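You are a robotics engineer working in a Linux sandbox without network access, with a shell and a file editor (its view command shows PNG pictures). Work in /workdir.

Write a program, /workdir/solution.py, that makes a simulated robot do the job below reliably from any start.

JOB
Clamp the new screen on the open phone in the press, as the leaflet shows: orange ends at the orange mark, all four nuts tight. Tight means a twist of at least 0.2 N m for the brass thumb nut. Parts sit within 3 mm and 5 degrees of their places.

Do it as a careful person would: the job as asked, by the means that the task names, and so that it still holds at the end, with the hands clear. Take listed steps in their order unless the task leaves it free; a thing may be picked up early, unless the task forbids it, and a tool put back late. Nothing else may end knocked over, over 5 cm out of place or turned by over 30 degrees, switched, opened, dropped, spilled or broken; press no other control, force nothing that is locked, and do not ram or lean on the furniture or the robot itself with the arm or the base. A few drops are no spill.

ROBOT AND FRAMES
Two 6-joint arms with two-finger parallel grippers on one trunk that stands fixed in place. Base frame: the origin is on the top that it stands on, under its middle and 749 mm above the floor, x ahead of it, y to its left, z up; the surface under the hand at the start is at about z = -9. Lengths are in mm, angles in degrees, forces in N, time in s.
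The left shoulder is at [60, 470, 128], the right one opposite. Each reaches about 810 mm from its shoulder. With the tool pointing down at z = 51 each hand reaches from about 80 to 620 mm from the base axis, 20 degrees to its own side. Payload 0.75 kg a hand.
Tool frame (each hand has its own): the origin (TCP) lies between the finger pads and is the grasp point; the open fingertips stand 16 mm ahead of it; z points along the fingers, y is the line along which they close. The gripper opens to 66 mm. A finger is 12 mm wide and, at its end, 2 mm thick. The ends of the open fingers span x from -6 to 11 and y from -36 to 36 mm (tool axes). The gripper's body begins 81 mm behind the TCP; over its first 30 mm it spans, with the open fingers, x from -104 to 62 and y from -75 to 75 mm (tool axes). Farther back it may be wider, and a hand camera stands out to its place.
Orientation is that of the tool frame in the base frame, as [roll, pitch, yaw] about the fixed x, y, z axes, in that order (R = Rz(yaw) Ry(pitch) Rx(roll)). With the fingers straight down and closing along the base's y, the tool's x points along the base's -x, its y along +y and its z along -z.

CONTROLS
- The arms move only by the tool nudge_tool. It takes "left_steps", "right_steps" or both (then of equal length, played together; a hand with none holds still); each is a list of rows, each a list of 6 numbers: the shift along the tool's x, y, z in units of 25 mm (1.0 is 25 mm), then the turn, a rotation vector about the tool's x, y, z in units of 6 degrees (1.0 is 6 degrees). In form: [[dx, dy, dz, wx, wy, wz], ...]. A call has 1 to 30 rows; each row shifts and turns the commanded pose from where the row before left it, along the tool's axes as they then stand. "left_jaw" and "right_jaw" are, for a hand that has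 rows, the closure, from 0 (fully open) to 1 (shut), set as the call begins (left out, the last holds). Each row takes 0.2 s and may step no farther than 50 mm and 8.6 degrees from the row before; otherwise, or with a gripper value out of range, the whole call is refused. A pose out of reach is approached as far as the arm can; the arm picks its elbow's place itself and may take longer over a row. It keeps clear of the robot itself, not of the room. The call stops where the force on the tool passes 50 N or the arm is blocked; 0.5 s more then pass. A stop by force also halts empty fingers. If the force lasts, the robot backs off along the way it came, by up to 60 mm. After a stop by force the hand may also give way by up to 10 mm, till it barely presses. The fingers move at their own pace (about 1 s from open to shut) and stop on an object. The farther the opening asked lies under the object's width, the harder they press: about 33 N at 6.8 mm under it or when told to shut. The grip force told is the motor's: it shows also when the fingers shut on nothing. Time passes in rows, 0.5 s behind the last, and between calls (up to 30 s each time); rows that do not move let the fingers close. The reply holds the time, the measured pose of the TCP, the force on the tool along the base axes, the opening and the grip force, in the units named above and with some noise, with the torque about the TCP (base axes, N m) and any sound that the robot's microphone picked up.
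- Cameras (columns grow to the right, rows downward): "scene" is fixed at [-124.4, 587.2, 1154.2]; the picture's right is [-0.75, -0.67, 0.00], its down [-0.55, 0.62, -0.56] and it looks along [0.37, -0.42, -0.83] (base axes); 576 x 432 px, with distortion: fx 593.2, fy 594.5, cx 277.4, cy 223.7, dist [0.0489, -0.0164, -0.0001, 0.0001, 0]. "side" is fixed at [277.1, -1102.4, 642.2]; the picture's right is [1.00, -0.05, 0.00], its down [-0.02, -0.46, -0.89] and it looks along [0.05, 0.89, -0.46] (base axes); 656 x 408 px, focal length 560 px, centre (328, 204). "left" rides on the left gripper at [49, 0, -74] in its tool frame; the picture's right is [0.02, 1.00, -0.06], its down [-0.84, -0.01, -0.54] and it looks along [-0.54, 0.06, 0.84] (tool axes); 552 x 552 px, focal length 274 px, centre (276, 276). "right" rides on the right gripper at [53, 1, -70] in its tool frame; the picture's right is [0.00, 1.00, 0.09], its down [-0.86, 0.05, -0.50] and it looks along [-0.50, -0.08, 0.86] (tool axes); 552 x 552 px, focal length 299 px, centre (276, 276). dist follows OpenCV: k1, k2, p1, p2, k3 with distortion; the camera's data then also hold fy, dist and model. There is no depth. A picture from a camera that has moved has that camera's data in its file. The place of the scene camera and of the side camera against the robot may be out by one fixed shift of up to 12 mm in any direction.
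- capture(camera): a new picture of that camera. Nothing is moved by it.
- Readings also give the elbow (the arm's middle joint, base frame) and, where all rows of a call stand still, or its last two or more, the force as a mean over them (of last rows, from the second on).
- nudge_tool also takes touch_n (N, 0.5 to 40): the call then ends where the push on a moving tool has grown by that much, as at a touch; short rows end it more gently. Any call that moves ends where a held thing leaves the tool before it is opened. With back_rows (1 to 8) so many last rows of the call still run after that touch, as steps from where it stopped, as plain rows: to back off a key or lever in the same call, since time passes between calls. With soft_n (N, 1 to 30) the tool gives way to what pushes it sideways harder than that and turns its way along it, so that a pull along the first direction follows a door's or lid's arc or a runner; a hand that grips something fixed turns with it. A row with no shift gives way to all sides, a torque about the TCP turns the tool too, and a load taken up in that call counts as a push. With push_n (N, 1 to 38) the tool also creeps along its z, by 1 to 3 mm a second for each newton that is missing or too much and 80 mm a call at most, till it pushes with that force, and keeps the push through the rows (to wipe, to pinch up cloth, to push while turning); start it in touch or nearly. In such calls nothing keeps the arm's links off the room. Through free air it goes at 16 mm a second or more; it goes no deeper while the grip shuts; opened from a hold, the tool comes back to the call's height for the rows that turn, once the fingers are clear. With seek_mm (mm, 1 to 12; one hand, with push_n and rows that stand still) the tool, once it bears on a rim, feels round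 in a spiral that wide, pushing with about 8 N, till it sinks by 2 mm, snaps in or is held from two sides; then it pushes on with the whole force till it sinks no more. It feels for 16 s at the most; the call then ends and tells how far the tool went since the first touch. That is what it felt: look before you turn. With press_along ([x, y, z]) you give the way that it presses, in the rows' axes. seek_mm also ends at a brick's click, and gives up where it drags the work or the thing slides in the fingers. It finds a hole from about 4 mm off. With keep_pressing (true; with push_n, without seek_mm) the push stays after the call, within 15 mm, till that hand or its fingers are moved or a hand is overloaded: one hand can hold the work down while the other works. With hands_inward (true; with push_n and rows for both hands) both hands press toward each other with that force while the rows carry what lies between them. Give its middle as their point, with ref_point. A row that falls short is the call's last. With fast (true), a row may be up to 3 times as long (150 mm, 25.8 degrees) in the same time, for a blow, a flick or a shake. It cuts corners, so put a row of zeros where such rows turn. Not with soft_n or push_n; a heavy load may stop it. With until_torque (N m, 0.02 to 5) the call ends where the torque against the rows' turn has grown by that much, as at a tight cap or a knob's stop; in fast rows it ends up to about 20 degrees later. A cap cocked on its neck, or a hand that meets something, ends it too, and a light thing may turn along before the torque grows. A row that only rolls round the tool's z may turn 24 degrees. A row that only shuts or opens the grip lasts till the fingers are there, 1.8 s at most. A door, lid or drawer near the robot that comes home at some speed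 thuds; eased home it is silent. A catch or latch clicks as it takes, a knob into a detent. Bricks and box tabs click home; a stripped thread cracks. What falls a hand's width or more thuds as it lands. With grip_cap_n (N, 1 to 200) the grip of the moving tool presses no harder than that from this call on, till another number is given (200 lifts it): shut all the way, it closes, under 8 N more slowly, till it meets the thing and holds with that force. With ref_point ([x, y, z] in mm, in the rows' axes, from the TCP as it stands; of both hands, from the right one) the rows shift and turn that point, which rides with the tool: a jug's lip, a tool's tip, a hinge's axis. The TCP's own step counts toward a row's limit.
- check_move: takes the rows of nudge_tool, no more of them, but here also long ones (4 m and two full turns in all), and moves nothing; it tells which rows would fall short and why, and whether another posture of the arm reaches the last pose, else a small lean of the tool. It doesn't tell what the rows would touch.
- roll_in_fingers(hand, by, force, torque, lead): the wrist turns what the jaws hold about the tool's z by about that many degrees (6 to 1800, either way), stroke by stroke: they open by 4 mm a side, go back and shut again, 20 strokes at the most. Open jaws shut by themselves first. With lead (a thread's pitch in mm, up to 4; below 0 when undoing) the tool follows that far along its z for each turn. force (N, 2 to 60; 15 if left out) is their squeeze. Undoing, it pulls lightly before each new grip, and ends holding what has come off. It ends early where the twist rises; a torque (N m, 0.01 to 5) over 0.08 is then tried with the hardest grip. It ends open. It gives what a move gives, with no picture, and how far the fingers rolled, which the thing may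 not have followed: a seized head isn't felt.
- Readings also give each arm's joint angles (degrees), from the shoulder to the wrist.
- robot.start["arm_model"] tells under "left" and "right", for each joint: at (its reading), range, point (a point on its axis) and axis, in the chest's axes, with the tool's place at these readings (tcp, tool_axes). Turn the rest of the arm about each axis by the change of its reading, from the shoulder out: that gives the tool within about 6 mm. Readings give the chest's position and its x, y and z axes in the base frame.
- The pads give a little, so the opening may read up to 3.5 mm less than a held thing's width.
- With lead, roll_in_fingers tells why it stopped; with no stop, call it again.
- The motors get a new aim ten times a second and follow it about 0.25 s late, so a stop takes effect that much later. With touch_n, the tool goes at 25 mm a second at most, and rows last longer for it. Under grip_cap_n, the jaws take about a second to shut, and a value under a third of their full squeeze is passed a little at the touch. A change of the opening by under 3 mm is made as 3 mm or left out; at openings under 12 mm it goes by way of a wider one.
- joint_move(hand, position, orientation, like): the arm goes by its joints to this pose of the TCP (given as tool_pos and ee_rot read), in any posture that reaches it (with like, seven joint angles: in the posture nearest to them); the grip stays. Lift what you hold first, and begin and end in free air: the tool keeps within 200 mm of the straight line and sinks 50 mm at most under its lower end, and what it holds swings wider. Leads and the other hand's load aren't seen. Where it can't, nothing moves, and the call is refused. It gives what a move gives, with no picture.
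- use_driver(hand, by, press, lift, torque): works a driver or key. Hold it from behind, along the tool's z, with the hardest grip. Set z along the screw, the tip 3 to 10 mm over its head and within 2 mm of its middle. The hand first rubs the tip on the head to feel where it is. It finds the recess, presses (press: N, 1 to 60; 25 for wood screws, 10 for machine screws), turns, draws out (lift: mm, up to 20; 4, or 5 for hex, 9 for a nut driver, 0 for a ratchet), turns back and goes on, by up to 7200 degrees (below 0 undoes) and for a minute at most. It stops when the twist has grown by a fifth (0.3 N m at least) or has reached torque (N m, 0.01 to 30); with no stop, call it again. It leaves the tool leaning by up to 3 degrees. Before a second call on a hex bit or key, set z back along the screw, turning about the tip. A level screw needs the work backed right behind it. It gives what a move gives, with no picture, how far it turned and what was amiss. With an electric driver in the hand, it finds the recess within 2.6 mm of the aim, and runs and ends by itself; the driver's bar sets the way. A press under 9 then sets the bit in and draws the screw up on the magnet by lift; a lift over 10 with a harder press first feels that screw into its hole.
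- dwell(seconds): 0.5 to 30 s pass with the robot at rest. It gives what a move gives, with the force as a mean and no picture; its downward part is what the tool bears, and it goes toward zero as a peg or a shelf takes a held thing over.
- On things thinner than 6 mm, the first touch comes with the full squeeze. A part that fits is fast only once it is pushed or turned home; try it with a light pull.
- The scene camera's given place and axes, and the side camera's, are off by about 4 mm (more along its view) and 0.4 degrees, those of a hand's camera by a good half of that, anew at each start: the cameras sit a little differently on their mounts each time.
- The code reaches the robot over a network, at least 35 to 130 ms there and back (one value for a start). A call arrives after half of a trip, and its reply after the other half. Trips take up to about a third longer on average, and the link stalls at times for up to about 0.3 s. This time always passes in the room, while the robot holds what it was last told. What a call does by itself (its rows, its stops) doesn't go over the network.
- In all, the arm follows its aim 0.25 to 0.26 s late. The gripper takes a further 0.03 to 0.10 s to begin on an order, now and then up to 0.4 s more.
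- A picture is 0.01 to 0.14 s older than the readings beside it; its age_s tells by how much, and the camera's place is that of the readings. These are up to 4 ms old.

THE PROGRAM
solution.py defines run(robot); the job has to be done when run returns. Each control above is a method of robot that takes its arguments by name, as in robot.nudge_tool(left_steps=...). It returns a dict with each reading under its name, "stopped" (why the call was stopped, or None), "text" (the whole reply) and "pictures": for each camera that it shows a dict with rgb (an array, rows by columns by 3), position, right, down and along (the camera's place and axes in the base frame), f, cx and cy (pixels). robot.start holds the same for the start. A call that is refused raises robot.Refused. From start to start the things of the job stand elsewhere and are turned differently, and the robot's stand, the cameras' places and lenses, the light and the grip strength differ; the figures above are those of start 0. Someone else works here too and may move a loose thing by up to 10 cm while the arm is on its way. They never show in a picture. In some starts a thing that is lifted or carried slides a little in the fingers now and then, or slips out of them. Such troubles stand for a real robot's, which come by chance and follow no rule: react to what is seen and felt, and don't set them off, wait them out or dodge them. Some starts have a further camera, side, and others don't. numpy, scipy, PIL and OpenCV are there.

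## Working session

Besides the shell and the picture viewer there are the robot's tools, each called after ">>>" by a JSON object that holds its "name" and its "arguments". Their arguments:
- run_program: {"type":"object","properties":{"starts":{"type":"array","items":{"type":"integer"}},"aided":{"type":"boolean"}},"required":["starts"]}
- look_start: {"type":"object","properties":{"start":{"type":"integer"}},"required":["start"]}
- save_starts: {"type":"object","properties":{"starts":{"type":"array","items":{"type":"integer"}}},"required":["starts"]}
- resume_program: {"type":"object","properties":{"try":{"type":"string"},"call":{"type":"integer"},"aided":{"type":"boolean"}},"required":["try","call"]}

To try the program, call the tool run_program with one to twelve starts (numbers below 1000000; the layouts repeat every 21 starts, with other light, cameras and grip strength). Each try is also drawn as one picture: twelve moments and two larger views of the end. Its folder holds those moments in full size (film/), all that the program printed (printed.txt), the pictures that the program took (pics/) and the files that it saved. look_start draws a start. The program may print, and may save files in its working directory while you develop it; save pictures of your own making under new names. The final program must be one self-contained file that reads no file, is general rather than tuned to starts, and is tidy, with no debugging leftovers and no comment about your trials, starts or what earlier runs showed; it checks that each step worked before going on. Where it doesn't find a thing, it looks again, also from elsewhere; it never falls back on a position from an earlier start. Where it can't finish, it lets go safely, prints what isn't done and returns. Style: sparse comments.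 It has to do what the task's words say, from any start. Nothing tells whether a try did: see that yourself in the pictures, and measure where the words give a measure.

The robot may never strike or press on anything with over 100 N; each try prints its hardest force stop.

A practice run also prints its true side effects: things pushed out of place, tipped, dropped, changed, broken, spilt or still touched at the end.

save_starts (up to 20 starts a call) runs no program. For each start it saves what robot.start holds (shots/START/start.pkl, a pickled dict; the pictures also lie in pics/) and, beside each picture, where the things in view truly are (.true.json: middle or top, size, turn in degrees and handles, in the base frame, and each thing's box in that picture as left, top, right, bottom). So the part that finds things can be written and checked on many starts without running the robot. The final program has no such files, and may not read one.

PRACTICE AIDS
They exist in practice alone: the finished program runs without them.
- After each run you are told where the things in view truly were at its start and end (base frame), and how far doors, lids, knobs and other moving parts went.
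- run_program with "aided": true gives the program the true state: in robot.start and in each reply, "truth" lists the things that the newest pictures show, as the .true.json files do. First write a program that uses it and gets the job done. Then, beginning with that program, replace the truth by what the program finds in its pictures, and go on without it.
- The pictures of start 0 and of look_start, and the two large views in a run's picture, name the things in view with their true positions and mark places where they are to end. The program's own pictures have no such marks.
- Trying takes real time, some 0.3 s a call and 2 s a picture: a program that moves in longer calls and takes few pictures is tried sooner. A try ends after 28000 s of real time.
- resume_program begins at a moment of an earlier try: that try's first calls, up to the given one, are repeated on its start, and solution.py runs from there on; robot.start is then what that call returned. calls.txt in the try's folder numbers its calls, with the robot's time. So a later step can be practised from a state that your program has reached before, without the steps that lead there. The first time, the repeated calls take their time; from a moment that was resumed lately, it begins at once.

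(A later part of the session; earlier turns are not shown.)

```bash
cd /workdir && sed -n 1500,2030p solution.py
```

```text
            gaps = [footprint_gap(thing.kind, thing.T, self.scale, T[:3, 3]) for thing in self.things()]
            if self.missing(kind):
                if rating > 0.42 and min(gaps) > min(kind.size[:2]) / 2 - 6 and not (kind is NUT and self.searches[NUT]):
                    self.parts.append(Part(kind, T))
                elif all(norm((T - hint.T)[:2, 3]) > 50 for hint in self.hints + self.parts if hint.kind is kind):
                    self.hints.append(Part(kind, T))
        self.rest = self.rest or self.slots_of_rest()

    def slots_of_rest(self):
        """Phone, screen and plate lie in a row, so two of them tell where the third is."""
        row = [next((part.T for part in self.of_kind(kind)), None) for kind in (PHONE, SCREEN, PLATE)]
        found = [T for T in row if T is not None]
        if len(found) == 2:
            k = [T is None for T in row].index(True)
            a, b = (T[:3, 3] for T in found)
            found.append(pose(a + (b - a) * (-1, 0.5, 2)[k], found[0][:3, :3]))
            self.hints.insert(0, Part((PHONE, SCREEN, PLATE)[k], found[-1]))
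        return [T[:3, 3] for T in found]

    def forget(self, part):
        self.parts.remove(part)
        self.hints.insert(0, part)

    def inspect(self, part):
        """Look closely from three sides for a part that may lie near its last pose."""
        kind, table = part.kind, self.world.table
        for attempt in range(4):
            point = np.r_[part.T[:2, 3], min(part.T[2, 3], table + 30)]
            self.use(min(self.arms, key=lambda arm: abs(norm((point - arm.chain.shoulder)[:2]) - 380) - 40 * (arm is self.arm)))
            self.arm.jaws(OPEN, rows=1)
            views = [self.view_of(point, turn + 25 * attempt, lean, distance) for turn, lean, distance in CLOSE_VIEWS]
            views = [view for view in views if view]
            if footprint_gap(PRESS, self.base, self.scale, point) < 30:
                for view in views:
                    with contextlib.suppress(Lost):
                        self.track_base(view)
            twins = [kind.middle(twin.T, self.scale) for twin in self.of_kind(kind)]
            fit = hunt(views, kind, part.T, self.scale, table, self.in_the_way(part.T), twins)
            if fit.rating < 0.25:
                return
            before, part.T, part.seat = part.T, resting(kind, fit.T), None
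            plausible = tilt_of(part.T) < 20 or (attempt and part.T[:3, 2] @ before[:3, 2] > 0.9)
            if plausible and norm((part.T - before)[:2, 3]) < 70 and fit.rating > 0.5 - 0.06 * attempt:
                self.parts.append(part)
                if kind is NUT or not part.fell:
                    self.accept(part)
                return

    def find(self, kind):
        """Follow the hints to missing parts of a kind; failing that, look everywhere again."""
        for hint in [hint for hint in self.hints if hint.kind is kind][:5]:
            self.hints.remove(hint)
            if self.missing(kind):
                self.inspect(hint)
        if self.missing(kind):
            self.searches[kind] += 1
            self.take_stock(self.look_around())

    def locate(self, part):
        """Bring a part's pose up to date from a new picture."""
        view, kind, others = self.arm.look(), part.kind, self.in_the_way(part.T, part)
        best = examine(view, kind, part.T, self.scale, 7, 6, others)
        if best.rating < 0.55:
            taken = [other for other in self.things() if other is not part]
            fits = [fit for fit in scan(view, kind, part.T[2, 3], self.scale) if norm((fit.T - part.T)[:2, 3]) < 130
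                    and all(footprint_gap(other.kind, other.T, self.scale, fit.T[:3, 3]) > 0 for other in taken)]
            fits = [fit for fit in fits if fit.rating > 0.5 and tilt_of(part.T) < 4]
            other = best_of(fits + [examine(view, kind, part.T, self.scale, 16, 9, others)])
            best = other if other.rating > best.rating + 0.05 else best
        change = untwist(inv(part.T) @ best.T) * [1, 1, 1, 1, 1, kind is not NUT]
        if best.rating < 0.3:
            raise Lost(part)
        part.T = resting(kind, best.T, part.T)
        if norm(change[:2]) > 14 or abs(wrap(change[5], kind.period)) > 10:
            raise Moved(f"the {kind.name} has been moved")

    def track_load(self, view):
        """Measure how the part sits in the fingers; it may have slid or swung there."""
        kind, tool = self.load.kind, self.arm.tool()
        pivot, expected = tool @ PADS, tool @ (self.held if self.grasped is None else self.grasped)
        others = self.in_the_way(expected, self.load)
        freedom = [1, 1, 1, 1, 1, 0.05 if kind is NUT and abs(self.held[2, 2]) > 0.9 else 1]

        def fit_from(T, sigma):
            return rate([view], kind, fit_shape([view], kind.shape, T, self.scale, np.multiply(sigma, freedom), 5, others, pivot=pivot), self.scale)

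        def doubted(fit):
            return fit.rating - 0.06 - min(0.12, 0.015 * norm(rotvec(inv(expected) @ fit.T)))

        best = fit_from(expected, [1.2, 1.5, 1, 1, 1, 1.5] if self.grasped is None else 0.5)
        swings = [pivot @ twist([0, 0, 0, 0, swing, 0]) @ inv(pivot) @ tool @ self.held for swing in (0, 7, -7, 16, -16)]
        slid = max((fit_from(T, [3, 2, 3, 2, 5, 2]) for swung in swings
                    for T in [swung] + view.search(kind.shape, swung, self.scale, 10, step=1, others=others, count=2)), key=doubted)
        if doubted(slid) > best.rating:
            best, self.grasped = slid, None
        if best.rating < 0.22:
            raise Trouble(f"the {kind.name} cannot be made out in the hand")
        self.held = inv(tool) @ best.T
        if self.grasped is None:
            self.grasped = self.held

    def track(self, anew=False):
        view = self.arm.look()
        moved = self.track_base(view, anew)
        self.track_load(view)
        return moved

    def accept(self, part):
        """Count a part as in place if it is."""
        for index in self.free_seats(part.kind):
            miss = untwist(inv(self.seat_pose(part.kind, index, part.T)) @ part.T)
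            if part.kind is NUT:
                seated = norm(miss[:2]) < 3.5 and -12 < miss[2] < 4 and tilt_of(part.T) < 10
            else:
                seated = norm(miss[:2]) < (1.9 if part.kind is PLATE else 2.5) and abs(miss[2]) < 2.2 and norm(miss[3:]) < 3.5
            if seated:
                part.seat = index
        return part.seat is not None


# ---------------------------------------------------------------- the job

class Job(Bench):
    def planner(self):
        return Planner(self.world, self.things(), self.rest)

    # ---- taking and placing

    def approach(self, part, way):
        """Bring the open fingers round a part, looking at it on the way."""
        arm, kind = way.arm, part.kind
        self.use(arm)
        opening = opening_for(way.width - 6 * (len(part.failed) % 2 == 0))
        arm.jaws(opening, rows=1)
        clear = (kind.size[2] - kind.tips[2]) * self.scale + 5
        if tilt_of(part.T) > 60:
            clear = 19 - apply(inv(way.grip), kind.corners(self.scale))[:, 2].min()

        def above(height):
            return arm.within_reach(part.T @ way.lean @ way.grip @ pose(-Z * height))

        arm.travel(max((above(clear + gap) for gap in (90, 70, 50, 30)), key=lambda T: min(0, arm.margin(T))), self.floor, 30)
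        self.locate(part)
        arm.glide(above(clear + 30), 20)
        self.locate(part)
        for _ in range(3):
            aimed = above(clear)
            arm.glide(aimed)
            arm.settle(aimed, 0.7, 3)
            self.locate(part)
            if norm((inv(arm.tool()) @ above(clear))[:2, 3]) < 2:
                break
        arm.settle(above(clear), 0.5 if way.width > 50 or opening < way.width + 10 else 1.2, 5)
        arm.glide(above(0), 5)
        arm.settle(above(0), 0.8, 5, height=1)
        if (inv(arm.tool()) @ above(0))[2, 3] > 2.5:
            raise Trouble(f"the fingers do not get round the {kind.name}")

    def grasp(self, part, way, squeeze):
        self.approach(part, way)
        way.arm.jaws(0, squeeze, 7)
        if not way.width - 5.5 < way.arm.width < way.width + 2.5:
            raise Trouble(f"the grip missed the {part.kind.name}")

    def pick(self, part, way):
        arm = way.arm
        self.grasp(part, way, part.kind.squeeze)
        self.load, self.held, self.grasped = part, inv(arm.tool()) @ part.T @ way.lean, None
        part.seat = None
        self.lift()
        self.track_load(arm.look())

    def carry_floor(self, p):
        tool = self.arm.tool()
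        return self.floor(p, max(17, tool[2, 3] - apply(tool @ self.held, self.load.kind.corners(self.scale))[:, 2].min()))

    def lift(self):
        here = self.arm.tool()
        self.arm.glide(self.arm.within_reach(raised(here, max(5, self.carry_floor(here[:3, 3]) - here[2, 3]))), 10)

    def tool_for(self, goal):
        return self.arm.within_reach(goal @ inv(self.held))

    def miss(self, goal):
        return untwist(inv(goal) @ self.arm.tool() @ self.held)

    def let_go(self):
        arm = self.arm
        if self.load:
            self.load.T = arm.tool() @ self.held
        self.load = None
        arm.jaws(arm.width + 8)
        here = arm.tool()
        height = max(20, self.floor(here[:3, 3]) - here[2, 3])
        arm.glide(arm.within_reach(here @ pose(-Z * height)), 10)

    def set_down(self, goal):
        arm, part = self.arm, self.load
        arm.travel(self.tool_for(raised(goal, 50)), self.carry_floor, 20)
        with contextlib.suppress(Trouble):
            self.track_load(arm.look())
        arm.glide(self.tool_for(raised(goal, 6)))
        arm.settle(self.tool_for(raised(goal, 5)), 1, 3, height=1)
        arm.glide(self.tool_for(raised(goal, part.kind.drop - 1)), 3, exact=False)
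        self.let_go()
        part.T = resting(part.kind, part.T, ground=apply(goal, part.kind.corners(self.scale))[:, 2].min())

    def hover(self, goal, height):
        """Carry the load over its seat, and follow the base if that has been moved."""
        for _ in range(3):
            self.arm.travel(self.tool_for(raised(goal(), height)), self.carry_floor, 20)
            if self.track(True) < 6:
                break

    def line_up(self, goal, height):
        """Hold the part a little above its seat, true to the base as last seen."""
        arm, below = self.arm, height - self.miss(goal())[2]
        if below > 2:
            arm.glide(arm.within_reach(raised(arm.tool(), below + 3)), 5)
            self.track()
        arm.glide(self.tool_for(raised(goal(), height + 1)), 8)
        self.track()
        arm.settle(self.tool_for(raised(goal(), height)))

    def wiggle(self, goal, radius):
        """Circle the held part round a pose while it bears down."""
        arm, path = self.arm, []
        for k in range(17):
            swing = pose(rot(Z * 45 * k) @ X * radius * (k < 16), yaw=0.5 * radius * np.sin(k * np.pi / 8))
            path.append(arm.nearby(self.tool_for(goal @ swing), arm.q))
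        arm.follow(path, exact=False)

    def insert(self, part, index, way):
        kind, guide = part.kind, part.kind.guide * self.scale

        def goal():
            return self.seat_pose(kind, index, way.goal)

        def sunk_to(height):
            self.track()
            miss = self.miss(goal())
            return miss[2] < height + 1.5 and norm(miss[3:5]) < 2.5

        self.hover(goal, self.world.table + HOVER * self.scale - goal()[2, 3])
        for attempt in range(4):
            self.line_up(goal, guide + 3)
            for height in sorted({max(kind.drop, guide - 7), kind.drop}, reverse=True):
                self.arm.glide(self.tool_for(raised(goal(), height - 1.3)), 2.5, exact=False)
                if not sunk_to(height):
                    self.wiggle(raised(goal(), height - 1.3), 1.2 + 0.5 * attempt)
                    if not sunk_to(height):
                        break
            else:
                if kind is not PLATE or norm(self.miss(goal())[:2]) < 1 + 0.3 * attempt:
                    self.let_go()
                    part.seat = index
                    self.arm.jaws(OPEN, rows=3)
                    return self.confirm([part], self.arm.look())
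        raise Trouble(f"the {kind.name} does not go into its seat")

    def confirm(self, parts, view):
        """Make sure that parts lie in their seats."""
        self.track_base(view)
        for part in parts:
            seat = self.seat_pose(part.kind, part.seat, part.T)
            fit = examine(view, part.kind, seat, self.scale, 3, 3, self.in_the_way(part.T, part), 0.5)
            part.T, part.seat = fit.T, None
            if fit.rating < 0.35 or not self.accept(part):
                raise Lost(part)

    # ---- nuts

    def bear_on(self, goal):
        """Move the load slowly while it touches the work; a stop by force only ends the move."""
        with contextlib.suppress(Trouble):
            self.arm.glide(self.tool_for(goal), 1.5, exact=False)

    def feel_for_stud(self, goal):
        """Rub the nut to and fro on the stud's tip; once it stops following the hand, tells where it is caught."""
        arm, places = self.arm, []
        for k in range(9):
            self.bear_on(pose(rot(Z * 135 * k) @ X * 3) @ goal)
            places.append((arm.tool() @ self.held)[:3, 3])
            if k > 1 and all(norm((a - b)[:2]) < 2.2 for a, b in itertools.combinations(places[-3:], 2)):
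                return pose(np.mean(places[-3:], 0), goal[:3, :3])
        return None

    def start_nut(self, nut, index, way):
        arm = self.arm

        def goal():
            seat = self.seat_pose(NUT, index, way.goal)
            return pose(seat[:3, 3], (seat @ way.grip @ self.held)[:3, :3])

        self.hover(goal, 24)
        for attempt in range(3):
            self.line_up(goal, 9)
            if abs(self.held[2, 2]) < np.cos(8 * DEG) or abs(self.held[0, 3] - 2) > 7:
                raise Trouble("the nut has shifted in the fingers")
            self.bear_on(raised(goal(), -1))
            caught = self.feel_for_stud(raised(goal(), -1.5 - 0.7 * attempt))
            if caught is not None:
                break
        else:
            raise Trouble("the nut does not go onto its stud")
        nut.T, nut.seat, nut.wound, self.load = pose(caught[:3, 3]), index, 0.0, None
        turns = np.arange(0, 160 - arm.rolled(), 7.5)
        arm.follow([arm.joints(self.tool_for(raised(turned(caught, -turn), -2))) for turn in turns], exact=False)

    def nut_grip(self, nut, heading, offset):
        return self.arm.within_reach(tool_down(nut.T[:3, 3] + 18.5 * Z, heading) @ pose(-offset * X))

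    def regrip(self, nut, firm):
        """Let go, wind the wrist back, look where the nut is and take it again; tells the hand's heading."""
        arm, width = self.arm, NUT.size[0] * self.scale
        arm.jaws(2 * width, rows=3)
        here = arm.tool()
        sag = 30 * norm(here[:2, 2]) + 0.4 * max(0, 45 - arm.q[2])
        over_bars = here[2, 3] - sag - 17 - self.world.table - BAR_TOP * self.scale
        if over_bars < 0:
            arm.glide(arm.within_reach(raised(here, 1 - over_bars)))
        arm.roll(-160 - arm.rolled())
        heading, view = yaw_of(arm.tool() @ pose(R=POINT_DOWN)), arm.look()
        fit = best_of(examine(view, NUT, nut.T, self.scale, shift, 0, (), 1.5) for shift in (5, 15))
        if fit.rating < 0.3 or tilt_of(fit.T) > 8:
            raise Lost(nut)
        nut.T = pose([*fit.T[:2, 3], max(fit.T[2, 3], self.world.table + BAR_TOP * self.scale)])
        arm.settle(self.nut_grip(nut, heading, 2 * firm), 0.6, 4, height=0.6)
        arm.jaws(0, FULL_GRIP if firm else 20, 5)
        if abs(arm.width - width + 1.5) > 3.5:
            raise Lost(nut)
        return heading

    def firm_stroke(self, nut, free, careful, press):
        """Turn about the stud in steps, bearing down; tells the twists met beyond the `free` ones of running down."""
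        arm, heading, hard = self.arm, self.regrip(nut, True), []
        width = arm.width
        while arm.rolled() < (160 if hard else 105) and len(hard) < 9 and max(hard, default=0) < TIGHT + 0.16:
            angle = 5 if hard or (careful and arm.rolled() < -110) else 20
            steps = np.linspace(heading, heading - angle, angle // 7 + 2)[1:]
            sunk = (self.nut_grip(nut, heading, 2) - arm.tool())[2, 3]
            depth = min(sunk, 2) + press if angle == 5 else np.clip(sunk, 1.2, 2.5)
            arm.follow([arm.nearby(raised(self.nut_grip(nut, step, 2), -depth), arm.q) for step in steps], exact=False, rest=3)
            heading, torque = steps[-1], arm.reply[arm.side + "_torque"][2]
            slipping = arm.width < width - 1.9 or norm((arm.tool() - self.nut_grip(nut, heading, 2))[:2, 3]) > 5
            if hard or slipping or torque > np.median(free) + 0.14:
                hard.append(torque - np.median(free))
            else:
                free += [torque] * (angle > 5)
                nut.wound += angle
            if slipping or (hard and max(hard) > max(TIGHT + 0.04, 2 * hard[-1])):
                break
        return hard

    def tighten(self, nut):
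        """Run the nut down and turn it until, in two grips, it has resisted by more than the twist asked for."""
        arm, free, peaks, press = self.arm, [0.07] * 3, [], 3
        while nut.wound < 900:
            self.regrip(nut, False)
            if nut.wound < 600:
                arm.glide(raised(arm.tool(), -1.5), exact=False)
            arm.roll(320)
            nut.wound += 320
        while nut.wound < 3600 and len(peaks) < 6 and sum(peak > TIGHT + 0.12 - 0.015 * (len(peaks) - 2) for peak in peaks) < 2:
            hard = self.firm_stroke(nut, free, bool(peaks), press)
            peaks += sorted(hard)[-1:]
            if len(hard) > 6 and min(hard[2:]) > 0.6 * max(hard):  # no slip, so the whole press may have turned along
                press = min(press + 4, 11)
        nut.tight = sum(peak > TIGHT + 0.03 for peak in peaks) > 1
        self.let_go()
        if not nut.tight:
            raise Trouble("a nut does not get tight")

    def go_on_with(self, nut):
        """Return to a nut that is on its stud but not yet tight."""
        way = self.planner().best_way(nut, nut.T)
        if way.arm is None:
            raise Lost(nut)
        nut.failed.append(way.key)
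        self.approach(nut, way)
        nut.wound = min(nut.wound, 900)
        self.tighten(nut)

    def draw_nearer(self):
        """If a stud is at the end of both arms' reach, pull the press a little toward one of them by a bar."""
        studs = [self.seat_pose(NUT, i)[:3, 3] for i in range(len(STUDS))
                 if not any(nut.tight and nut.seat == i for nut in self.of_kind(NUT))]
        reach = max(min(norm((stud - arm.chain.shoulder)[:2]) for arm in self.arms) for stud in studs)
        home = self.world.pose(self.world.sightings[0].spot)[:3, 3]
        arm = min(self.arms, key=lambda arm: norm(home - arm.chain.shoulder))
        toward = unit((arm.chain.shoulder - home) * [1, 1, 0])
        length = 28 - (self.base[:3, 3] - home) @ toward
        bar = min(self.of_kind(BAR), key=lambda bar: (len(bar.failed), -bar.T[:3, 3] @ toward))
        if reach < 577 or length < 12 or len(bar.failed) > 1:
            return
        way = self.planner().best_way(bar, bar.T, arms=[arm])
        if way.arm:
            bar.failed.append(way.key)
            self.grasp(bar, way, FULL_GRIP)
            start = arm.tool()
            for lead in range(0, 25, 6):
                arm.glide(pose((toward - 0.15 * Z) * (length + lead)) @ start, 3, exact=False, rest=3)
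                if (arm.tool() - start)[:3, 3] @ toward > length:
                    break
            self.move_base(pose((arm.tool() - start)[:3, 3]) @ self.base)
            self.let_go()
            arm.jaws(OPEN, rows=3)
            self.confirm([bar], arm.look())

    # ---- the order of work

    def next_move(self, kind):
        """Match the loose parts of a kind to its free seats; no seat means a stop on the table."""
        loose, planner = [part for part in self.of_kind(kind) if part.seat is None], self.planner()
        for part in loose:
            if tilt_of(part.T) > 60 and kind.holds:
                return part, None, planner.best_tumble(part)
        ways = {(part, i): planner.best_way(part, self.seat_pose(kind, i)) for part in loose for i in self.free_seats(kind)}
        pairs = min((list(zip(loose, order)) for order in itertools.permutations(self.free_seats(kind))),
                    key=lambda pairs: sum(min(ways[pair].cost, 70) for pair in pairs))
        part, index = min(pairs, key=lambda pair: (footprint_gap(PRESS, self.base, self.scale, pair[0].T[:3, 3]) > 20, ways[pair].cost))
        way = ways[part, index]
        detour = max(10, (70 if kind.lift else 25) - 15 * len(part.failed))
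        if way.cost > detour + 5:
            stopover = planner.best_stopover(part, self.seat_pose(kind, index))
            if stopover.cost + detour < way.cost:
                return part, None, stopover
        return part, index, way

    def step(self, kind):
        """Bring one part of a kind nearer to its place."""
        if kind is NUT:
            self.draw_nearer()
        if not self.free_seats(kind):
            return self.go_on_with(min(self.of_kind(NUT), key=lambda nut: (nut.tight, len(nut.failed))))
        part, index, way = self.next_move(kind)
        if way.arm is None:
            raise Lost(part)
        part.failed.append(way.key)
        part.fell = False
        try:
            self.pick(part, way)
        except Moved:
            part.failed = []
            raise
        if index is None:
            self.set_down(way.goal)
        elif kind is NUT:
            self.start_nut(part, index, way)
            self.tighten(part)
        else:
            self.insert(part, index, way)
        part.failed = []
        if kind is NEST and not self.free_seats(NEST):
            self.confirm(self.of_kind(BED) + self.of_kind(NEST), self.view_of(self.base[:3, 3], 0, 5, 230) or self.arm.look())

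    def back_off(self):
        """Get the hand empty and clear after something went wrong."""
        arm, part = self.arm, self.load
        if part:
            arm.jaws(0, part.kind.squeeze, 7)
        if part and arm.width > 3:
            with contextlib.suppress(Trouble):
                self.lift()
                return self.set_down(self.lay_by(part))
        if self.load:
            part.fell = True
            self.forget(part)
        self.let_go()

    def lay_by(self, part):
        """Where to put the load down: where it came from if that is sound, or else on a free spot."""
        now = self.arm.tool() @ self.held
        goals = [resting(part.kind, turned(pose(spot, now[:3, :3]), turn), ground=spot[2])
                 for spot in self.planner().free_spots(part) for turn in (0, 60, -60, 120, -120)]
        if tilt_of(part.T) < 1 and footprint_gap(PRESS, self.base, self.scale, part.T[:3, 3]) > 10:
            goals.insert(0, part.T)
        return max(goals, key=lambda goal: min(3, *(self.arm.margin(raised(goal, dz) @ inv(self.held)) for dz in (0, 50))))

    def undone(self):
        return [kind for kind, seats in SEATS.items() if sum(part.done for part in self.of_kind(kind)) < len(seats)]

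    def get_ready(self):
        for _ in range(3):
            views = self.look_around()
            if self.find_base(views) and self.calibrate():
                return self.take_stock(views)
        raise Trouble("the press base was not found")

    def work(self):
        self.get_ready()
        steps = collections.Counter()
        while self.undone():
            kind = self.undone()[0]
            steps[kind] += 1
            if self.missing(kind) and self.searches[kind] > 3:
                raise Trouble(f"a {kind.name} was not found")
            if steps[kind] > 20 + 8 * len(SEATS[kind]):
                raise Trouble(f"a {kind.name} could not be fitted")
            try:
                (self.find if self.missing(kind) else self.step)(kind)
            except Trouble as trouble:
                with contextlib.suppress(Trouble):
                    self.recover(trouble)

    def recover(self, trouble):
        for _ in range(3):
            with contextlib.suppress(Trouble):
                self.back_off()
                break
        if isinstance(trouble, Lost) and trouble.part:
            self.forget(trouble.part)
        elif isinstance(trouble, Lost):
            self.find_base(self.look_around())


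def run(robot):
    job = Job(robot)
    try:
        job.work()
    except Trouble as trouble:
        print(f"Stopped, as {trouble}. Not done: {', '.join(kind.name for kind in job.undone())}.")
    if job.arm:
        with contextlib.suppress(Trouble):
            job.park(job.arm)
```

```bash
cd /workdir && grep -n "dbg\|truth\|open(\|state" solution.py | head; cp solution.py final_v1.py
```

```text
(no output)
```

>>> {"name": "run_program", "arguments": {"starts": [310,311,312,313,314,315,316,317,318,319]}}

```text
start 310: the program ran to its end; ended at 1638 s after 1092 calls; force stops 0; side effects: none; picture: runs/035_start310/film.png
truly, at the start (base frame, mm): press base middle [369.0, -12.0, 30.0], turned -86.0 degrees; blue end nest middle [226.0, 43.0, 12.0], turned 56.0 degrees; blue end nest middle [172.0, 233.0, 12.0], turned -131.0 degrees; red bed block middle [24.0, 207.0, 1.0], turned -98.0 degrees; open phone body middle [490.0, -263.0, 10.0], turned -83.0 degrees; new screen middle [403.0, -286.0, 8.0], turned 85.0 degrees; green rubber pad middle [483.0, -26.0, 1.0], turned -87.0 degrees; pressure plate middle [315.0, -299.0, 10.0], turned -84.0 degrees; black cross bar middle [406.0, 153.0, 1.0], turned 54.0 degrees; black cross bar middle [338.0, 432.0, 1.0], turned 147.0 degrees; brass thumb nut middle [260.0, 263.0, 4.0], turned -89.0 degrees; brass thumb nut middle [385.0, 235.0, 4.0], turned -80.0 degrees; brass thumb nut middle [225.0, 127.0, 4.0], turned 117.0 degrees; brass thumb nut middle [451.0, 239.0, 4.0], turned -43.0 degrees; white phone battery middle [410.0, -436.0, 10.0], turned -86.0 degrees; brown link board middle [344.0, -478.0, 7.0], turned -86.0 degrees
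truly, at the end (base frame, mm): press base middle [370.0, -11.0, 30.0], turned -86.0 degrees; blue end nest middle [375.0, -74.0, 26.0], turned -86.0 degrees; blue end nest middle [365.0, 52.0, 26.0], turned 95.0 degrees; red bed block middle [370.0, -12.0, 15.0], turned 95.0 degrees; open phone body middle [370.0, -10.0, 23.0], turned -86.0 degrees; new screen middle [370.0, -11.0, 28.0], turned -86.0 degrees; green rubber pad middle [370.0, -10.0, 34.0], turned -86.0 degrees; pressure plate middle [370.0, -12.0, 41.0], turned 94.0 degrees; black cross bar middle [366.0, 29.0, 50.0], turned -86.0 degrees; black cross bar middle [372.0, -51.0, 50.0], turned -86.0 degrees; brass thumb nut middle [317.0, 25.0, 62.0], turned -80.0 degrees; brass thumb nut middle [422.0, -48.0, 62.0], turned -40.0 degrees; brass thumb nut middle [323.0, -55.0, 62.0], turned 125.0 degrees; brass thumb nut middle [416.0, 32.0, 62.0], turned -96.0 degrees; silver shield can middle [287.0, -440.0, 9.0], turned -86.0 degrees; brown link board middle [344.0, -478.0, 7.0], turned -86.0 degrees

start 311: the program ran to its end; ended at 1471 s after 967 calls; force stops 0; side effects: none; picture: runs/035_start311/film.png
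truly, at the start (base frame, mm): press base middle [243.0, -20.0, 24.0], turned 179.0 degrees; blue end nest middle [380.0, 85.0, 7.0], turned -140.0 degrees; blue end nest middle [203.0, 167.0, 7.0], turned 127.0 degrees; red bed block middle [394.0, 224.0, -4.0], turned -51.0 degrees; open phone body middle [430.0, -220.0, 7.0], turned 91.0 degrees; new screen middle [343.0, -202.0, 4.0], turned 94.0 degrees; green rubber pad middle [469.0, 15.0, -4.0], turned -90.0 degrees; pressure plate middle [256.0, -212.0, 6.0], turned 92.0 degrees; black cross bar middle [464.0, 249.0, -4.0], turned 14.0 degrees; black cross bar middle [236.0, 320.0, -4.0], turned -87.0 degrees; brass thumb nut middle [281.0, 232.0, -1.0], turned -76.0 degrees; brass thumb nut middle [71.0, 155.0, -1.0], turned 160.0 degrees; brass thumb nut middle [373.0, 153.0, -1.0], turned -79.0 degrees; brass thumb nut middle [388.0, 360.0, -1.0], turned 74.0 degrees; ribbed rest middle [342.0, -204.0, -3.0], turned -87.0 degrees; frame glue carton middle [587.0, 462.0, 37.0], turned -105.0 degrees
truly, at the end (base frame, mm): press base middle [246.0, -22.0, 24.0], turned -177.0 degrees; blue end nest middle [186.0, -26.0, 21.0], turned -177.0 degrees; blue end nest middle [307.0, -18.0, 21.0], turned 3.0 degrees; red bed block middle [246.0, -22.0, 10.0], turned 4.0 degrees; open phone body middle [247.0, -22.0, 18.0], turned -177.0 degrees; new screen middle [246.0, -23.0, 23.0], turned -177.0 degrees; green rubber pad middle [245.0, -23.0, 28.0], turned -177.0 degrees; pressure plate middle [246.0, -23.0, 35.0], turned -177.0 degrees; black cross bar middle [285.0, -21.0, 44.0], turned 3.0 degrees; black cross bar middle [208.0, -25.0, 44.0], turned 4.0 degrees; brass thumb nut middle [283.0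, 28.0, 55.0], turned -133.0 degrees; brass thumb nut middle [205.0, 24.0, 55.0], turned -90.0 degrees; brass thumb nut middle [288.0, -68.0, 55.0], turned -10.0 degrees; brass thumb nut middle [210.0, -72.0, 55.0], turned 106.0 degrees; white sim reader middle [311.0, -508.0, 5.0], turned -92.0 degrees; silver shield can middle [313.0, -424.0, 5.0], turned -92.0 degrees

start 312: the program ran to its end; ended at 2296 s after 1477 calls; force stops 0; side effects: none; picture: runs/035_start312/film.png
truly, at the start (base frame, mm): press base middle [377.0, -42.0, 32.0], turned -84.0 degrees; blue end nest middle [437.0, 163.0, 14.0], turned 124.0 degrees; blue end nest middle [443.0, 291.0, 14.0], turned 168.0 degrees; red bed block middle [203.0, 81.0, 3.0], turned -139.0 degrees; open phone body middle [476.0, -248.0, 14.0], turned -83.0 degrees; new screen middle [364.0, -255.0, 11.0], turned 97.0 degrees; green rubber pad middle [488.0, -1.0, 3.0], turned -84.0 degrees; pressure plate middle [283.0, -269.0, 13.0], turned 93.0 degrees; black cross bar middle [201.0, 361.0, 4.0], turned 96.0 degrees; black cross bar middle [174.0, -91.0, 4.0], turned -94.0 degrees; brass thumb nut middle [304.0, 99.0, 7.0], turned -44.0 degrees; brass thumb nut middle [117.0, 176.0, 7.0], turned 9.0 degrees; brass thumb nut middle [297.0, 173.0, 7.0], turned 156.0 degrees; brass thumb nut middle [391.0, 356.0, 7.0], turned -55.0 degrees; ribbed rest middle [368.0, -257.0, 5.0], turned -83.0 degrees; leaflet middle [644.0, -4.0, 135.0], turned -87.0 degrees
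truly, at the end (base frame, mm): press base middle [366.0, -61.0, 32.0], turned -87.0 degrees; blue end nest middle [370.0, -122.0, 29.0], turned -86.0 degrees; blue end nest middle [363.0, 2.0, 29.0], turned 93.0 degrees; red bed block middle [366.0, -60.0, 18.0], turned 93.0 degrees; open phone body middle [367.0, -60.0, 26.0], turned -87.0 degrees; new screen middle [367.0, -59.0, 31.0], turned -87.0 degrees; green rubber pad middle [367.0, -59.0, 36.0], turned -87.0 degrees; pressure plate middle [368.0, -59.0, 43.0], turned -87.0 degrees; black cross bar middle [365.0, -20.0, 52.0], turned -87.0 degrees; black cross bar middle [368.0, -100.0, 52.0], turned 94.0 degrees; brass thumb nut middle [417.0, -97.0, 64.0], turned 80.0 degrees; brass thumb nut middle [315.0, -24.0, 64.0], turned 48.0 degrees; brass thumb nut middle [319.0, -103.0, 64.0], turned -165.0 degrees; brass thumb nut middle [413.0, -18.0, 64.0], turned 110.0 degrees; silver shield can middle [316.0, -440.0, 12.0], turned -92.0 degrees; white sim reader middle [314.0, -518.0, 12.0], turned -92.0 degrees

start 313: the program ran to its end; ended at 1372 s after 909 calls; force stops 0; side effects: none; picture: runs/035_start313/film.png
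truly, at the start (base frame, mm): press base middle [263.0, 58.0, 26.0], turned -122.0 degrees; blue end nest middle [257.0, 409.0, 10.0], turned 43.0 degrees; blue end nest middle [406.0, 157.0, 10.0], turned -101.0 degrees; red bed block middle [421.0, 359.0, 0.0], turned 102.0 degrees; open phone body middle [165.0, -176.0, 11.0], turned -99.0 degrees; new screen middle [250.0, -191.0, 9.0], turned 59.0 degrees; green rubber pad middle [426.0, -22.0, 0.0], turned -90.0 degrees; pressure plate middle [342.0, -205.0, 10.0], turned 78.0 degrees; black cross bar middle [89.0, 333.0, 0.0], turned 122.0 degrees; black cross bar middle [303.0, 214.0, 0.0], turned 89.0 degrees; brass thumb nut middle [106.0, 213.0, 3.0], turned 172.0 degrees; brass thumb nut middle [263.0, 284.0, 3.0], turned 66.0 degrees; brass thumb nut middle [163.0, 220.0, 3.0], turned -23.0 degrees; brass thumb nut middle [311.0, 288.0, 3.0], turned 172.0 degrees; ribbed rest middle [250.0, -188.0, 1.0], turned -98.0 degrees; leaflet middle [578.0, 81.0, 120.0], turned -85.0 degrees
truly, at the end (base frame, mm): press base middle [263.0, 58.0, 26.0], turned -123.0 degrees; blue end nest middle [232.0, 9.0, 23.0], turned -123.0 degrees; blue end nest middle [295.0, 107.0, 23.0], turned 57.0 degrees; red bed block middle [263.0, 57.0, 13.0], turned -123.0 degrees; open phone body middle [264.0, 57.0, 21.0], turned -123.0 degrees; new screen middle [264.0, 58.0, 25.0], turned -123.0 degrees; green rubber pad middle [263.0, 58.0, 30.0], turned 58.0 degrees; pressure plate middle [264.0, 58.0, 37.0], turned 57.0 degrees; black cross bar middle [283.0, 88.0, 45.0], turned 57.0 degrees; black cross bar middle [243.0, 27.0, 45.0], turned 57.0 degrees; brass thumb nut middle [245.0, 114.0, 56.0], turned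 87.0 degrees; brass thumb nut middle [205.0, 51.0, 56.0], turned -21.0 degrees; brass thumb nut middle [322.0, 64.0, 56.0], turned 131.0 degrees; brass thumb nut middle [282.0, 2.0, 56.0], turned 117.0 degrees; brown link board middle [271.0, -460.0, 8.0], turned -72.0 degrees; green main board middle [352.0, -479.0, 9.0], turned -72.0 degrees

start 314: the program ran to its end; ended at 2361 s after 1560 calls; force stops 0; side effects: none; picture: runs/035_start314/film.png
truly, at the start (base frame, mm): press base middle [333.0, -24.0, 24.0], turned -87.0 degrees; blue end nest middle [498.0, 333.0, 6.0], turned 58.0 degrees; blue end nest middle [194.0, -9.0, 6.0], turned -149.0 degrees; red bed block middle [212.0, 263.0, -4.0], turned 26.0 degrees; open phone body middle [363.0, -225.0, 6.0], turned -72.0 degrees; new screen middle [264.0, -252.0, 4.0], turned 81.0 degrees; green rubber pad middle [466.0, -111.0, -4.0], turned -87.0 degrees; pressure plate middle [167.0, -285.0, 5.0], turned -63.0 degrees; black cross bar middle [444.0, 209.0, -4.0], turned 62.0 degrees; black cross bar middle [349.0, 306.0, -4.0], turned 48.0 degrees; brass thumb nut middle [223.0, 189.0, -1.0], turned 175.0 degrees; brass thumb nut middle [114.0, 361.0, -1.0], turned 25.0 degrees; brass thumb nut middle [322.0, 208.0, -1.0], turned 138.0 degrees; brass thumb nut middle [290.0, 253.0, -1.0], turned 135.0 degrees; leaflet middle [629.0, -25.0, 134.0], turned -88.0 degrees; ribbed rest middle [261.0, -253.0, -3.0], turned -73.0 degrees
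truly, at the end (base frame, mm): press base middle [336.0, -24.0, 24.0], turned -88.0 degrees; blue end nest middle [334.0, 35.0, 21.0], turned 92.0 degrees; blue end nest middle [338.0, -85.0, 21.0], turned -88.0 degrees; red bed block middle [336.0, -25.0, 10.0], turned 92.0 degrees; open phone body middle [335.0, -25.0, 18.0], turned -88.0 degrees; new screen middle [335.0, -25.0, 22.0], turned -88.0 degrees; green rubber pad middle [336.0, -25.0, 28.0], turned 92.0 degrees; pressure plate middle [336.0, -25.0, 35.0], turned 91.0 degrees; black cross bar middle [338.0, -63.0, 43.0], turned 91.0 degrees; black cross bar middle [335.0, 13.0, 43.0], turned 92.0 degrees; brass thumb nut middle [382.0, 15.0, 55.0], turned 87.0 degrees; brass thumb nut middle [385.0, -61.0, 55.0], turned -91.0 degrees; brass thumb nut middle [287.0, 12.0, 55.0], turned -153.0 degrees; brass thumb nut middle [290.0, -64.0, 55.0], turned 57.0 degrees; brown link board middle [315.0, -521.0, 3.0], turned -62.0 degrees; silver shield can middle [251.0, -512.0, 4.0], turned -62.0 degrees

start 315: the program ran to its end; ended at 1076 s after 841 calls; force stops 0; side effects: none; picture: runs/035_start315/film.png
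truly, at the start (base frame, mm): press base middle [345.0, -33.0, 23.0], turned -67.0 degrees; blue end nest middle [196.0, 8.0, 5.0], turned 150.0 degrees; blue end nest middle [338.0, 141.0, 5.0], turned -86.0 degrees; red bed block middle [477.0, 190.0, -5.0], turned -119.0 degrees; open phone body middle [267.0, -284.0, 5.0], turned -102.0 degrees; new screen middle [364.0, -268.0, 3.0], turned 102.0 degrees; green rubber pad middle [494.0, -65.0, -5.0], turned -88.0 degrees; pressure plate middle [447.0, -253.0, 5.0], turned -63.0 degrees; black cross bar middle [190.0, -86.0, -5.0], turned -125.0 degrees; black cross bar middle [441.0, 337.0, -5.0], turned 180.0 degrees; brass thumb nut middle [209.0, 168.0, -2.0], turned 140.0 degrees; brass thumb nut middle [116.0, 207.0, -2.0], turned 150.0 degrees; brass thumb nut middle [251.0, 194.0, -2.0], turned -6.0 degrees; brass thumb nut middle [406.0, 194.0, -2.0], turned -175.0 degrees; frame glue carton middle [578.0, 358.0, 27.0], turned -123.0 degrees; ribbed rest middle [360.0, -269.0, -4.0], turned -79.0 degrees
truly, at the end (base frame, mm): press base middle [346.0, -31.0, 23.0], turned -66.0 degrees; blue end nest middle [369.0, -86.0, 19.0], turned -67.0 degrees; blue end nest middle [322.0, 24.0, 19.0], turned 114.0 degrees; red bed block middle [345.0, -30.0, 9.0], turned 114.0 degrees; open phone body middle [346.0, -31.0, 16.0], turned -66.0 degrees; new screen middle [358.0, -156.0, -8.0], turned 20.0 degrees; green rubber pad middle [494.0, -65.0, -5.0], turned -88.0 degrees; pressure plate middle [450.0, -252.0, 5.0], turned -63.0 degrees; black cross bar middle [190.0, -86.0, -5.0], turned -125.0 degrees; black cross bar middle [441.0, 337.0, -5.0], turned 180.0 degrees; brass thumb nut middle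 [209.0, 168.0, -2.0], turned 140.0 degrees; brass thumb nut middle [116.0, 207.0, -2.0], turned 150.0 degrees; brass thumb nut middle [251.0, 194.0, -2.0], turned -6.0 degrees; brass thumb nut middle [406.0, 194.0, -2.0], turned -175.0 degrees; silver shield can middle [275.0, -501.0, 4.0], turned -78.0 degrees; brown link board middle [333.0, -530.0, 3.0], turned -78.0 degrees
Stopped, as a screen could not be fitted. Not done: screen, pad, plate, bar, nut.

start 316: the program ran to its end; ended at 1695 s after 1110 calls; force stops 0; side effects: none; picture: runs/035_start316/film.png
truly, at the start (base frame, mm): press base middle [293.0, 77.0, 25.0], turned 93.0 degrees; blue end nest middle [183.0, -7.0, 8.0], turned -144.0 degrees; blue end nest middle [28.0, 316.0, 8.0], turned -161.0 degrees; red bed block middle [122.0, 88.0, -2.0], turned -69.0 degrees; open phone body middle [259.0, -181.0, 9.0], turned -90.0 degrees; new screen middle [342.0, -173.0, 7.0], turned 106.0 degrees; green rubber pad middle [417.0, 55.0, -2.0], turned -73.0 degrees; pressure plate middle [441.0, -162.0, 9.0], turned 115.0 degrees; black cross bar middle [252.0, 252.0, -2.0], turned -70.0 degrees; black cross bar middle [266.0, 438.0, -2.0], turned 32.0 degrees; brass thumb nut middle [205.0, 290.0, 1.0], turned 82.0 degrees; brass thumb nut middle [89.0, 340.0, 1.0], turned 159.0 degrees; brass thumb nut middle [358.0, 288.0, 1.0], turned 173.0 degrees; brass thumb nut middle [175.0, 377.0, 1.0], turned -23.0 degrees; ribbed rest middle [346.0, -172.0, 0.0], turned -84.0 degrees; frame glue carton middle [431.0, 524.0, 31.0], turned -67.0 degrees
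truly, at the end (base frame, mm): press base middle [296.0, 76.0, 25.0], turned 93.0 degrees; blue end nest middle [292.0, 133.0, 22.0], turned 93.0 degrees; blue end nest middle [299.0, 18.0, 22.0], turned -87.0 degrees; red bed block middle [296.0, 76.0, 11.0], turned -87.0 degrees; open phone body middle [295.0, 75.0, 19.0], turned 93.0 degrees; new screen middle [296.0, 76.0, 23.0], turned 93.0 degrees; green rubber pad middle [296.0, 75.0, 29.0], turned 93.0 degrees; pressure plate middle [295.0, 74.0, 35.0], turned -87.0 degrees; black cross bar middle [294.0, 112.0, 43.0], turned -87.0 degrees; black cross bar middle [298.0, 40.0, 43.0], turned 93.0 degrees; brass thumb nut middle [339.0, 115.0, 54.0], turned 53.0 degrees; brass thumb nut middle [253.0, 36.0, 54.0], turned 157.0 degrees; brass thumb nut middle [344.0, 42.0, 54.0], turned -143.0 degrees; brass thumb nut middle [248.0, 110.0, 54.0], turned -46.0 degrees; white sim reader middle [295.0, -494.0, 6.0], turned -67.0 degrees; brown link board middle [326.0, -439.0, 5.0], turned -67.0 degrees

start 317: the program ran to its end; ended at 1939 s after 1225 calls; force stops 0; side effects: none; picture: runs/035_start317/film.png
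truly, at the start (base frame, mm): press base middle [293.0, -19.0, 30.0], turned -97.0 degrees; blue end nest middle [429.0, 95.0, 12.0], turned -42.0 degrees; blue end nest middle [135.0, 58.0, 12.0], turned -101.0 degrees; red bed block middle [167.0, -40.0, 1.0], turned 106.0 degrees; open phone body middle [395.0, -260.0, 11.0], turned -97.0 degrees; new screen middle [309.0, -224.0, 9.0], turned 70.0 degrees; green rubber pad middle [429.0, -25.0, 1.0], turned -86.0 degrees; pressure plate middle [223.0, -199.0, 11.0], turned 73.0 degrees; black cross bar middle [312.0, 171.0, 1.0], turned 77.0 degrees; black cross bar middle [225.0, 306.0, 1.0], turned 176.0 degrees; brass thumb nut middle [83.0, 165.0, 4.0], turned 9.0 degrees; brass thumb nut middle [164.0, 178.0, 4.0], turned 24.0 degrees; brass thumb nut middle [136.0, 126.0, 4.0], turned 137.0 degrees; brass thumb nut middle [334.0, 230.0, 4.0], turned 131.0 degrees; leaflet middle [588.0, -30.0, 135.0], turned -91.0 degrees; ribbed rest middle [308.0, -227.0, 2.0], turned -105.0 degrees
truly, at the end (base frame, mm): press base middle [308.0, -25.0, 30.0], turned -95.0 degrees; blue end nest middle [313.0, 38.0, 27.0], turned 85.0 degrees; blue end nest middle [303.0, -89.0, 27.0], turned -95.0 degrees; red bed block middle [308.0, -25.0, 16.0], turned 85.0 degrees; open phone body middle [307.0, -24.0, 24.0], turned -95.0 degrees; new screen middle [307.0, -25.0, 29.0], turned -95.0 degrees; green rubber pad middle [308.0, -25.0, 34.0], turned 85.0 degrees; pressure plate middle [308.0, -26.0, 42.0], turned 85.0 degrees; black cross bar middle [312.0, 15.0, 51.0], turned -95.0 degrees; black cross bar middle [305.0, -66.0, 51.0], turned -96.0 degrees; brass thumb nut middle [355.0, -70.0, 63.0], turned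 113.0 degrees; brass thumb nut middle [254.0, -61.0, 63.0], turned -94.0 degrees; brass thumb nut middle [362.0, 11.0, 63.0], turned 141.0 degrees; brass thumb nut middle [262.0, 20.0, 63.0], turned -160.0 degrees; brown link board middle [276.0, -447.0, 8.0], turned -97.0 degrees; green main board middle [341.0, -496.0, 9.0], turned -97.0 degrees

start 318: the program ran to its end; ended at 1752 s after 1182 calls; force stops 0; side effects: none; picture: runs/035_start318/film.png
truly, at the start (base frame, mm): press base middle [343.0, 36.0, 26.0], turned -88.0 degrees; blue end nest middle [653.0, 293.0, 10.0], turned -77.0 degrees; blue end nest middle [356.0, 302.0, 10.0], turned -7.0 degrees; red bed block middle [444.0, 340.0, -1.0], turned 157.0 degrees; open phone body middle [272.0, -231.0, 10.0], turned 100.0 degrees; new screen middle [359.0, -204.0, 8.0], turned -92.0 degrees; green rubber pad middle [483.0, 20.0, -1.0], turned -91.0 degrees; pressure plate middle [441.0, -184.0, 10.0], turned 88.0 degrees; black cross bar middle [218.0, -27.0, 0.0], turned -8.0 degrees; black cross bar middle [234.0, 399.0, 0.0], turned 6.0 degrees; brass thumb nut middle [251.0, 200.0, 2.0], turned -85.0 degrees; brass thumb nut middle [199.0, 210.0, 2.0], turned -67.0 degrees; brass thumb nut middle [293.0, 267.0, 2.0], turned 82.0 degrees; brass thumb nut middle [452.0, 278.0, 2.0], turned -136.0 degrees; ribbed rest middle [357.0, -207.0, 1.0], turned -76.0 degrees; leaflet middle [639.0, 24.0, 132.0], turned -90.0 degrees
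truly, at the end (base frame, mm): press base middle [368.0, 20.0, 26.0], turned -108.0 degrees; blue end nest middle [351.0, -35.0, 23.0], turned -107.0 degrees; blue end nest middle [385.0, 75.0, 23.0], turned 73.0 degrees; red bed block middle [368.0, 20.0, 13.0], turned -107.0 degrees; open phone body middle [368.0, 20.0, 20.0], turned -107.0 degrees; new screen middle [369.0, 20.0, 25.0], turned -107.0 degrees; green rubber pad middle [369.0, 20.0, 30.0], turned -107.0 degrees; pressure plate middle [368.0, 19.0, 37.0], turned -107.0 degrees; black cross bar middle [358.0, -15.0, 45.0], turned -107.0 degrees; black cross bar middle [380.0, 55.0, 45.0], turned -107.0 degrees; brass thumb nut middle [400.0, -29.0, 56.0], turned 87.0 degrees; brass thumb nut middle [314.0, -1.0, 56.0], turned 84.0 degrees; brass thumb nut middle [423.0, 41.0, 56.0], turned -96.0 degrees; brass thumb nut middle [336.0, 69.0, 56.0], turned 115.0 degrees; green main board middle [336.0, -487.0, 8.0], turned -83.0 degrees; brown link board middle [265.0, -448.0, 7.0], turned -83.0 degrees

start 319: the program ran to its end; ended at 1597 s after 1049 calls; force stops 0; side effects: none; picture: runs/035_start319/film.png
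truly, at the start (base frame, mm): press base middle [244.0, 12.0, 27.0], turned -77.0 degrees; blue end nest middle [492.0, 246.0, 11.0], turned -73.0 degrees; blue end nest middle [388.0, 412.0, 11.0], turned 5.0 degrees; red bed block middle [343.0, 130.0, 1.0], turned 38.0 degrees; open phone body middle [443.0, -220.0, 11.0], turned -64.0 degrees; new screen middle [348.0, -212.0, 9.0], turned 82.0 degrees; green rubber pad middle [488.0, 6.0, 1.0], turned -97.0 degrees; pressure plate middle [256.0, -210.0, 11.0], turned -75.0 degrees; black cross bar middle [397.0, -28.0, 2.0], turned -164.0 degrees; black cross bar middle [552.0, 322.0, 2.0], turned 122.0 degrees; brass thumb nut middle [280.0, 163.0, 4.0], turned -68.0 degrees; brass thumb nut middle [209.0, 219.0, 4.0], turned 27.0 degrees; brass thumb nut middle [355.0, 303.0, 4.0], turned 160.0 degrees; brass thumb nut middle [308.0, 331.0, 4.0], turned -17.0 degrees; ribbed rest middle [350.0, -213.0, 3.0], turned -91.0 degrees; leaflet middle [630.0, -18.0, 123.0], turned -96.0 degrees
truly, at the end (base frame, mm): press base middle [244.0, 11.0, 27.0], turned -77.0 degrees; blue end nest middle [257.0, -43.0, 24.0], turned -77.0 degrees; blue end nest middle [232.0, 66.0, 24.0], turned 103.0 degrees; red bed block middle [244.0, 12.0, 14.0], turned -77.0 degrees; open phone body middle [245.0, 12.0, 21.0], turned -77.0 degrees; new screen middle [245.0, 12.0, 26.0], turned -77.0 degrees; green rubber pad middle [244.0, 12.0, 31.0], turned -77.0 degrees; pressure plate middle [245.0, 11.0, 37.0], turned 103.0 degrees; black cross bar middle [236.0, 45.0, 45.0], turned 103.0 degrees; black cross bar middle [253.0, -24.0, 45.0], turned -77.0 degrees; brass thumb nut middle [193.0, 36.0, 56.0], turned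 -92.0 degrees; brass thumb nut middle [279.0, 56.0, 56.0], turned -116.0 degrees; brass thumb nut middle [209.0, -33.0, 56.0], turned 81.0 degrees; brass thumb nut middle [295.0, -14.0, 56.0], turned 57.0 degrees; brown link board middle [287.0, -452.0, 10.0], turned -71.0 degrees; green main board middle [367.0, -469.0, 11.0], turned -71.0 degrees
```

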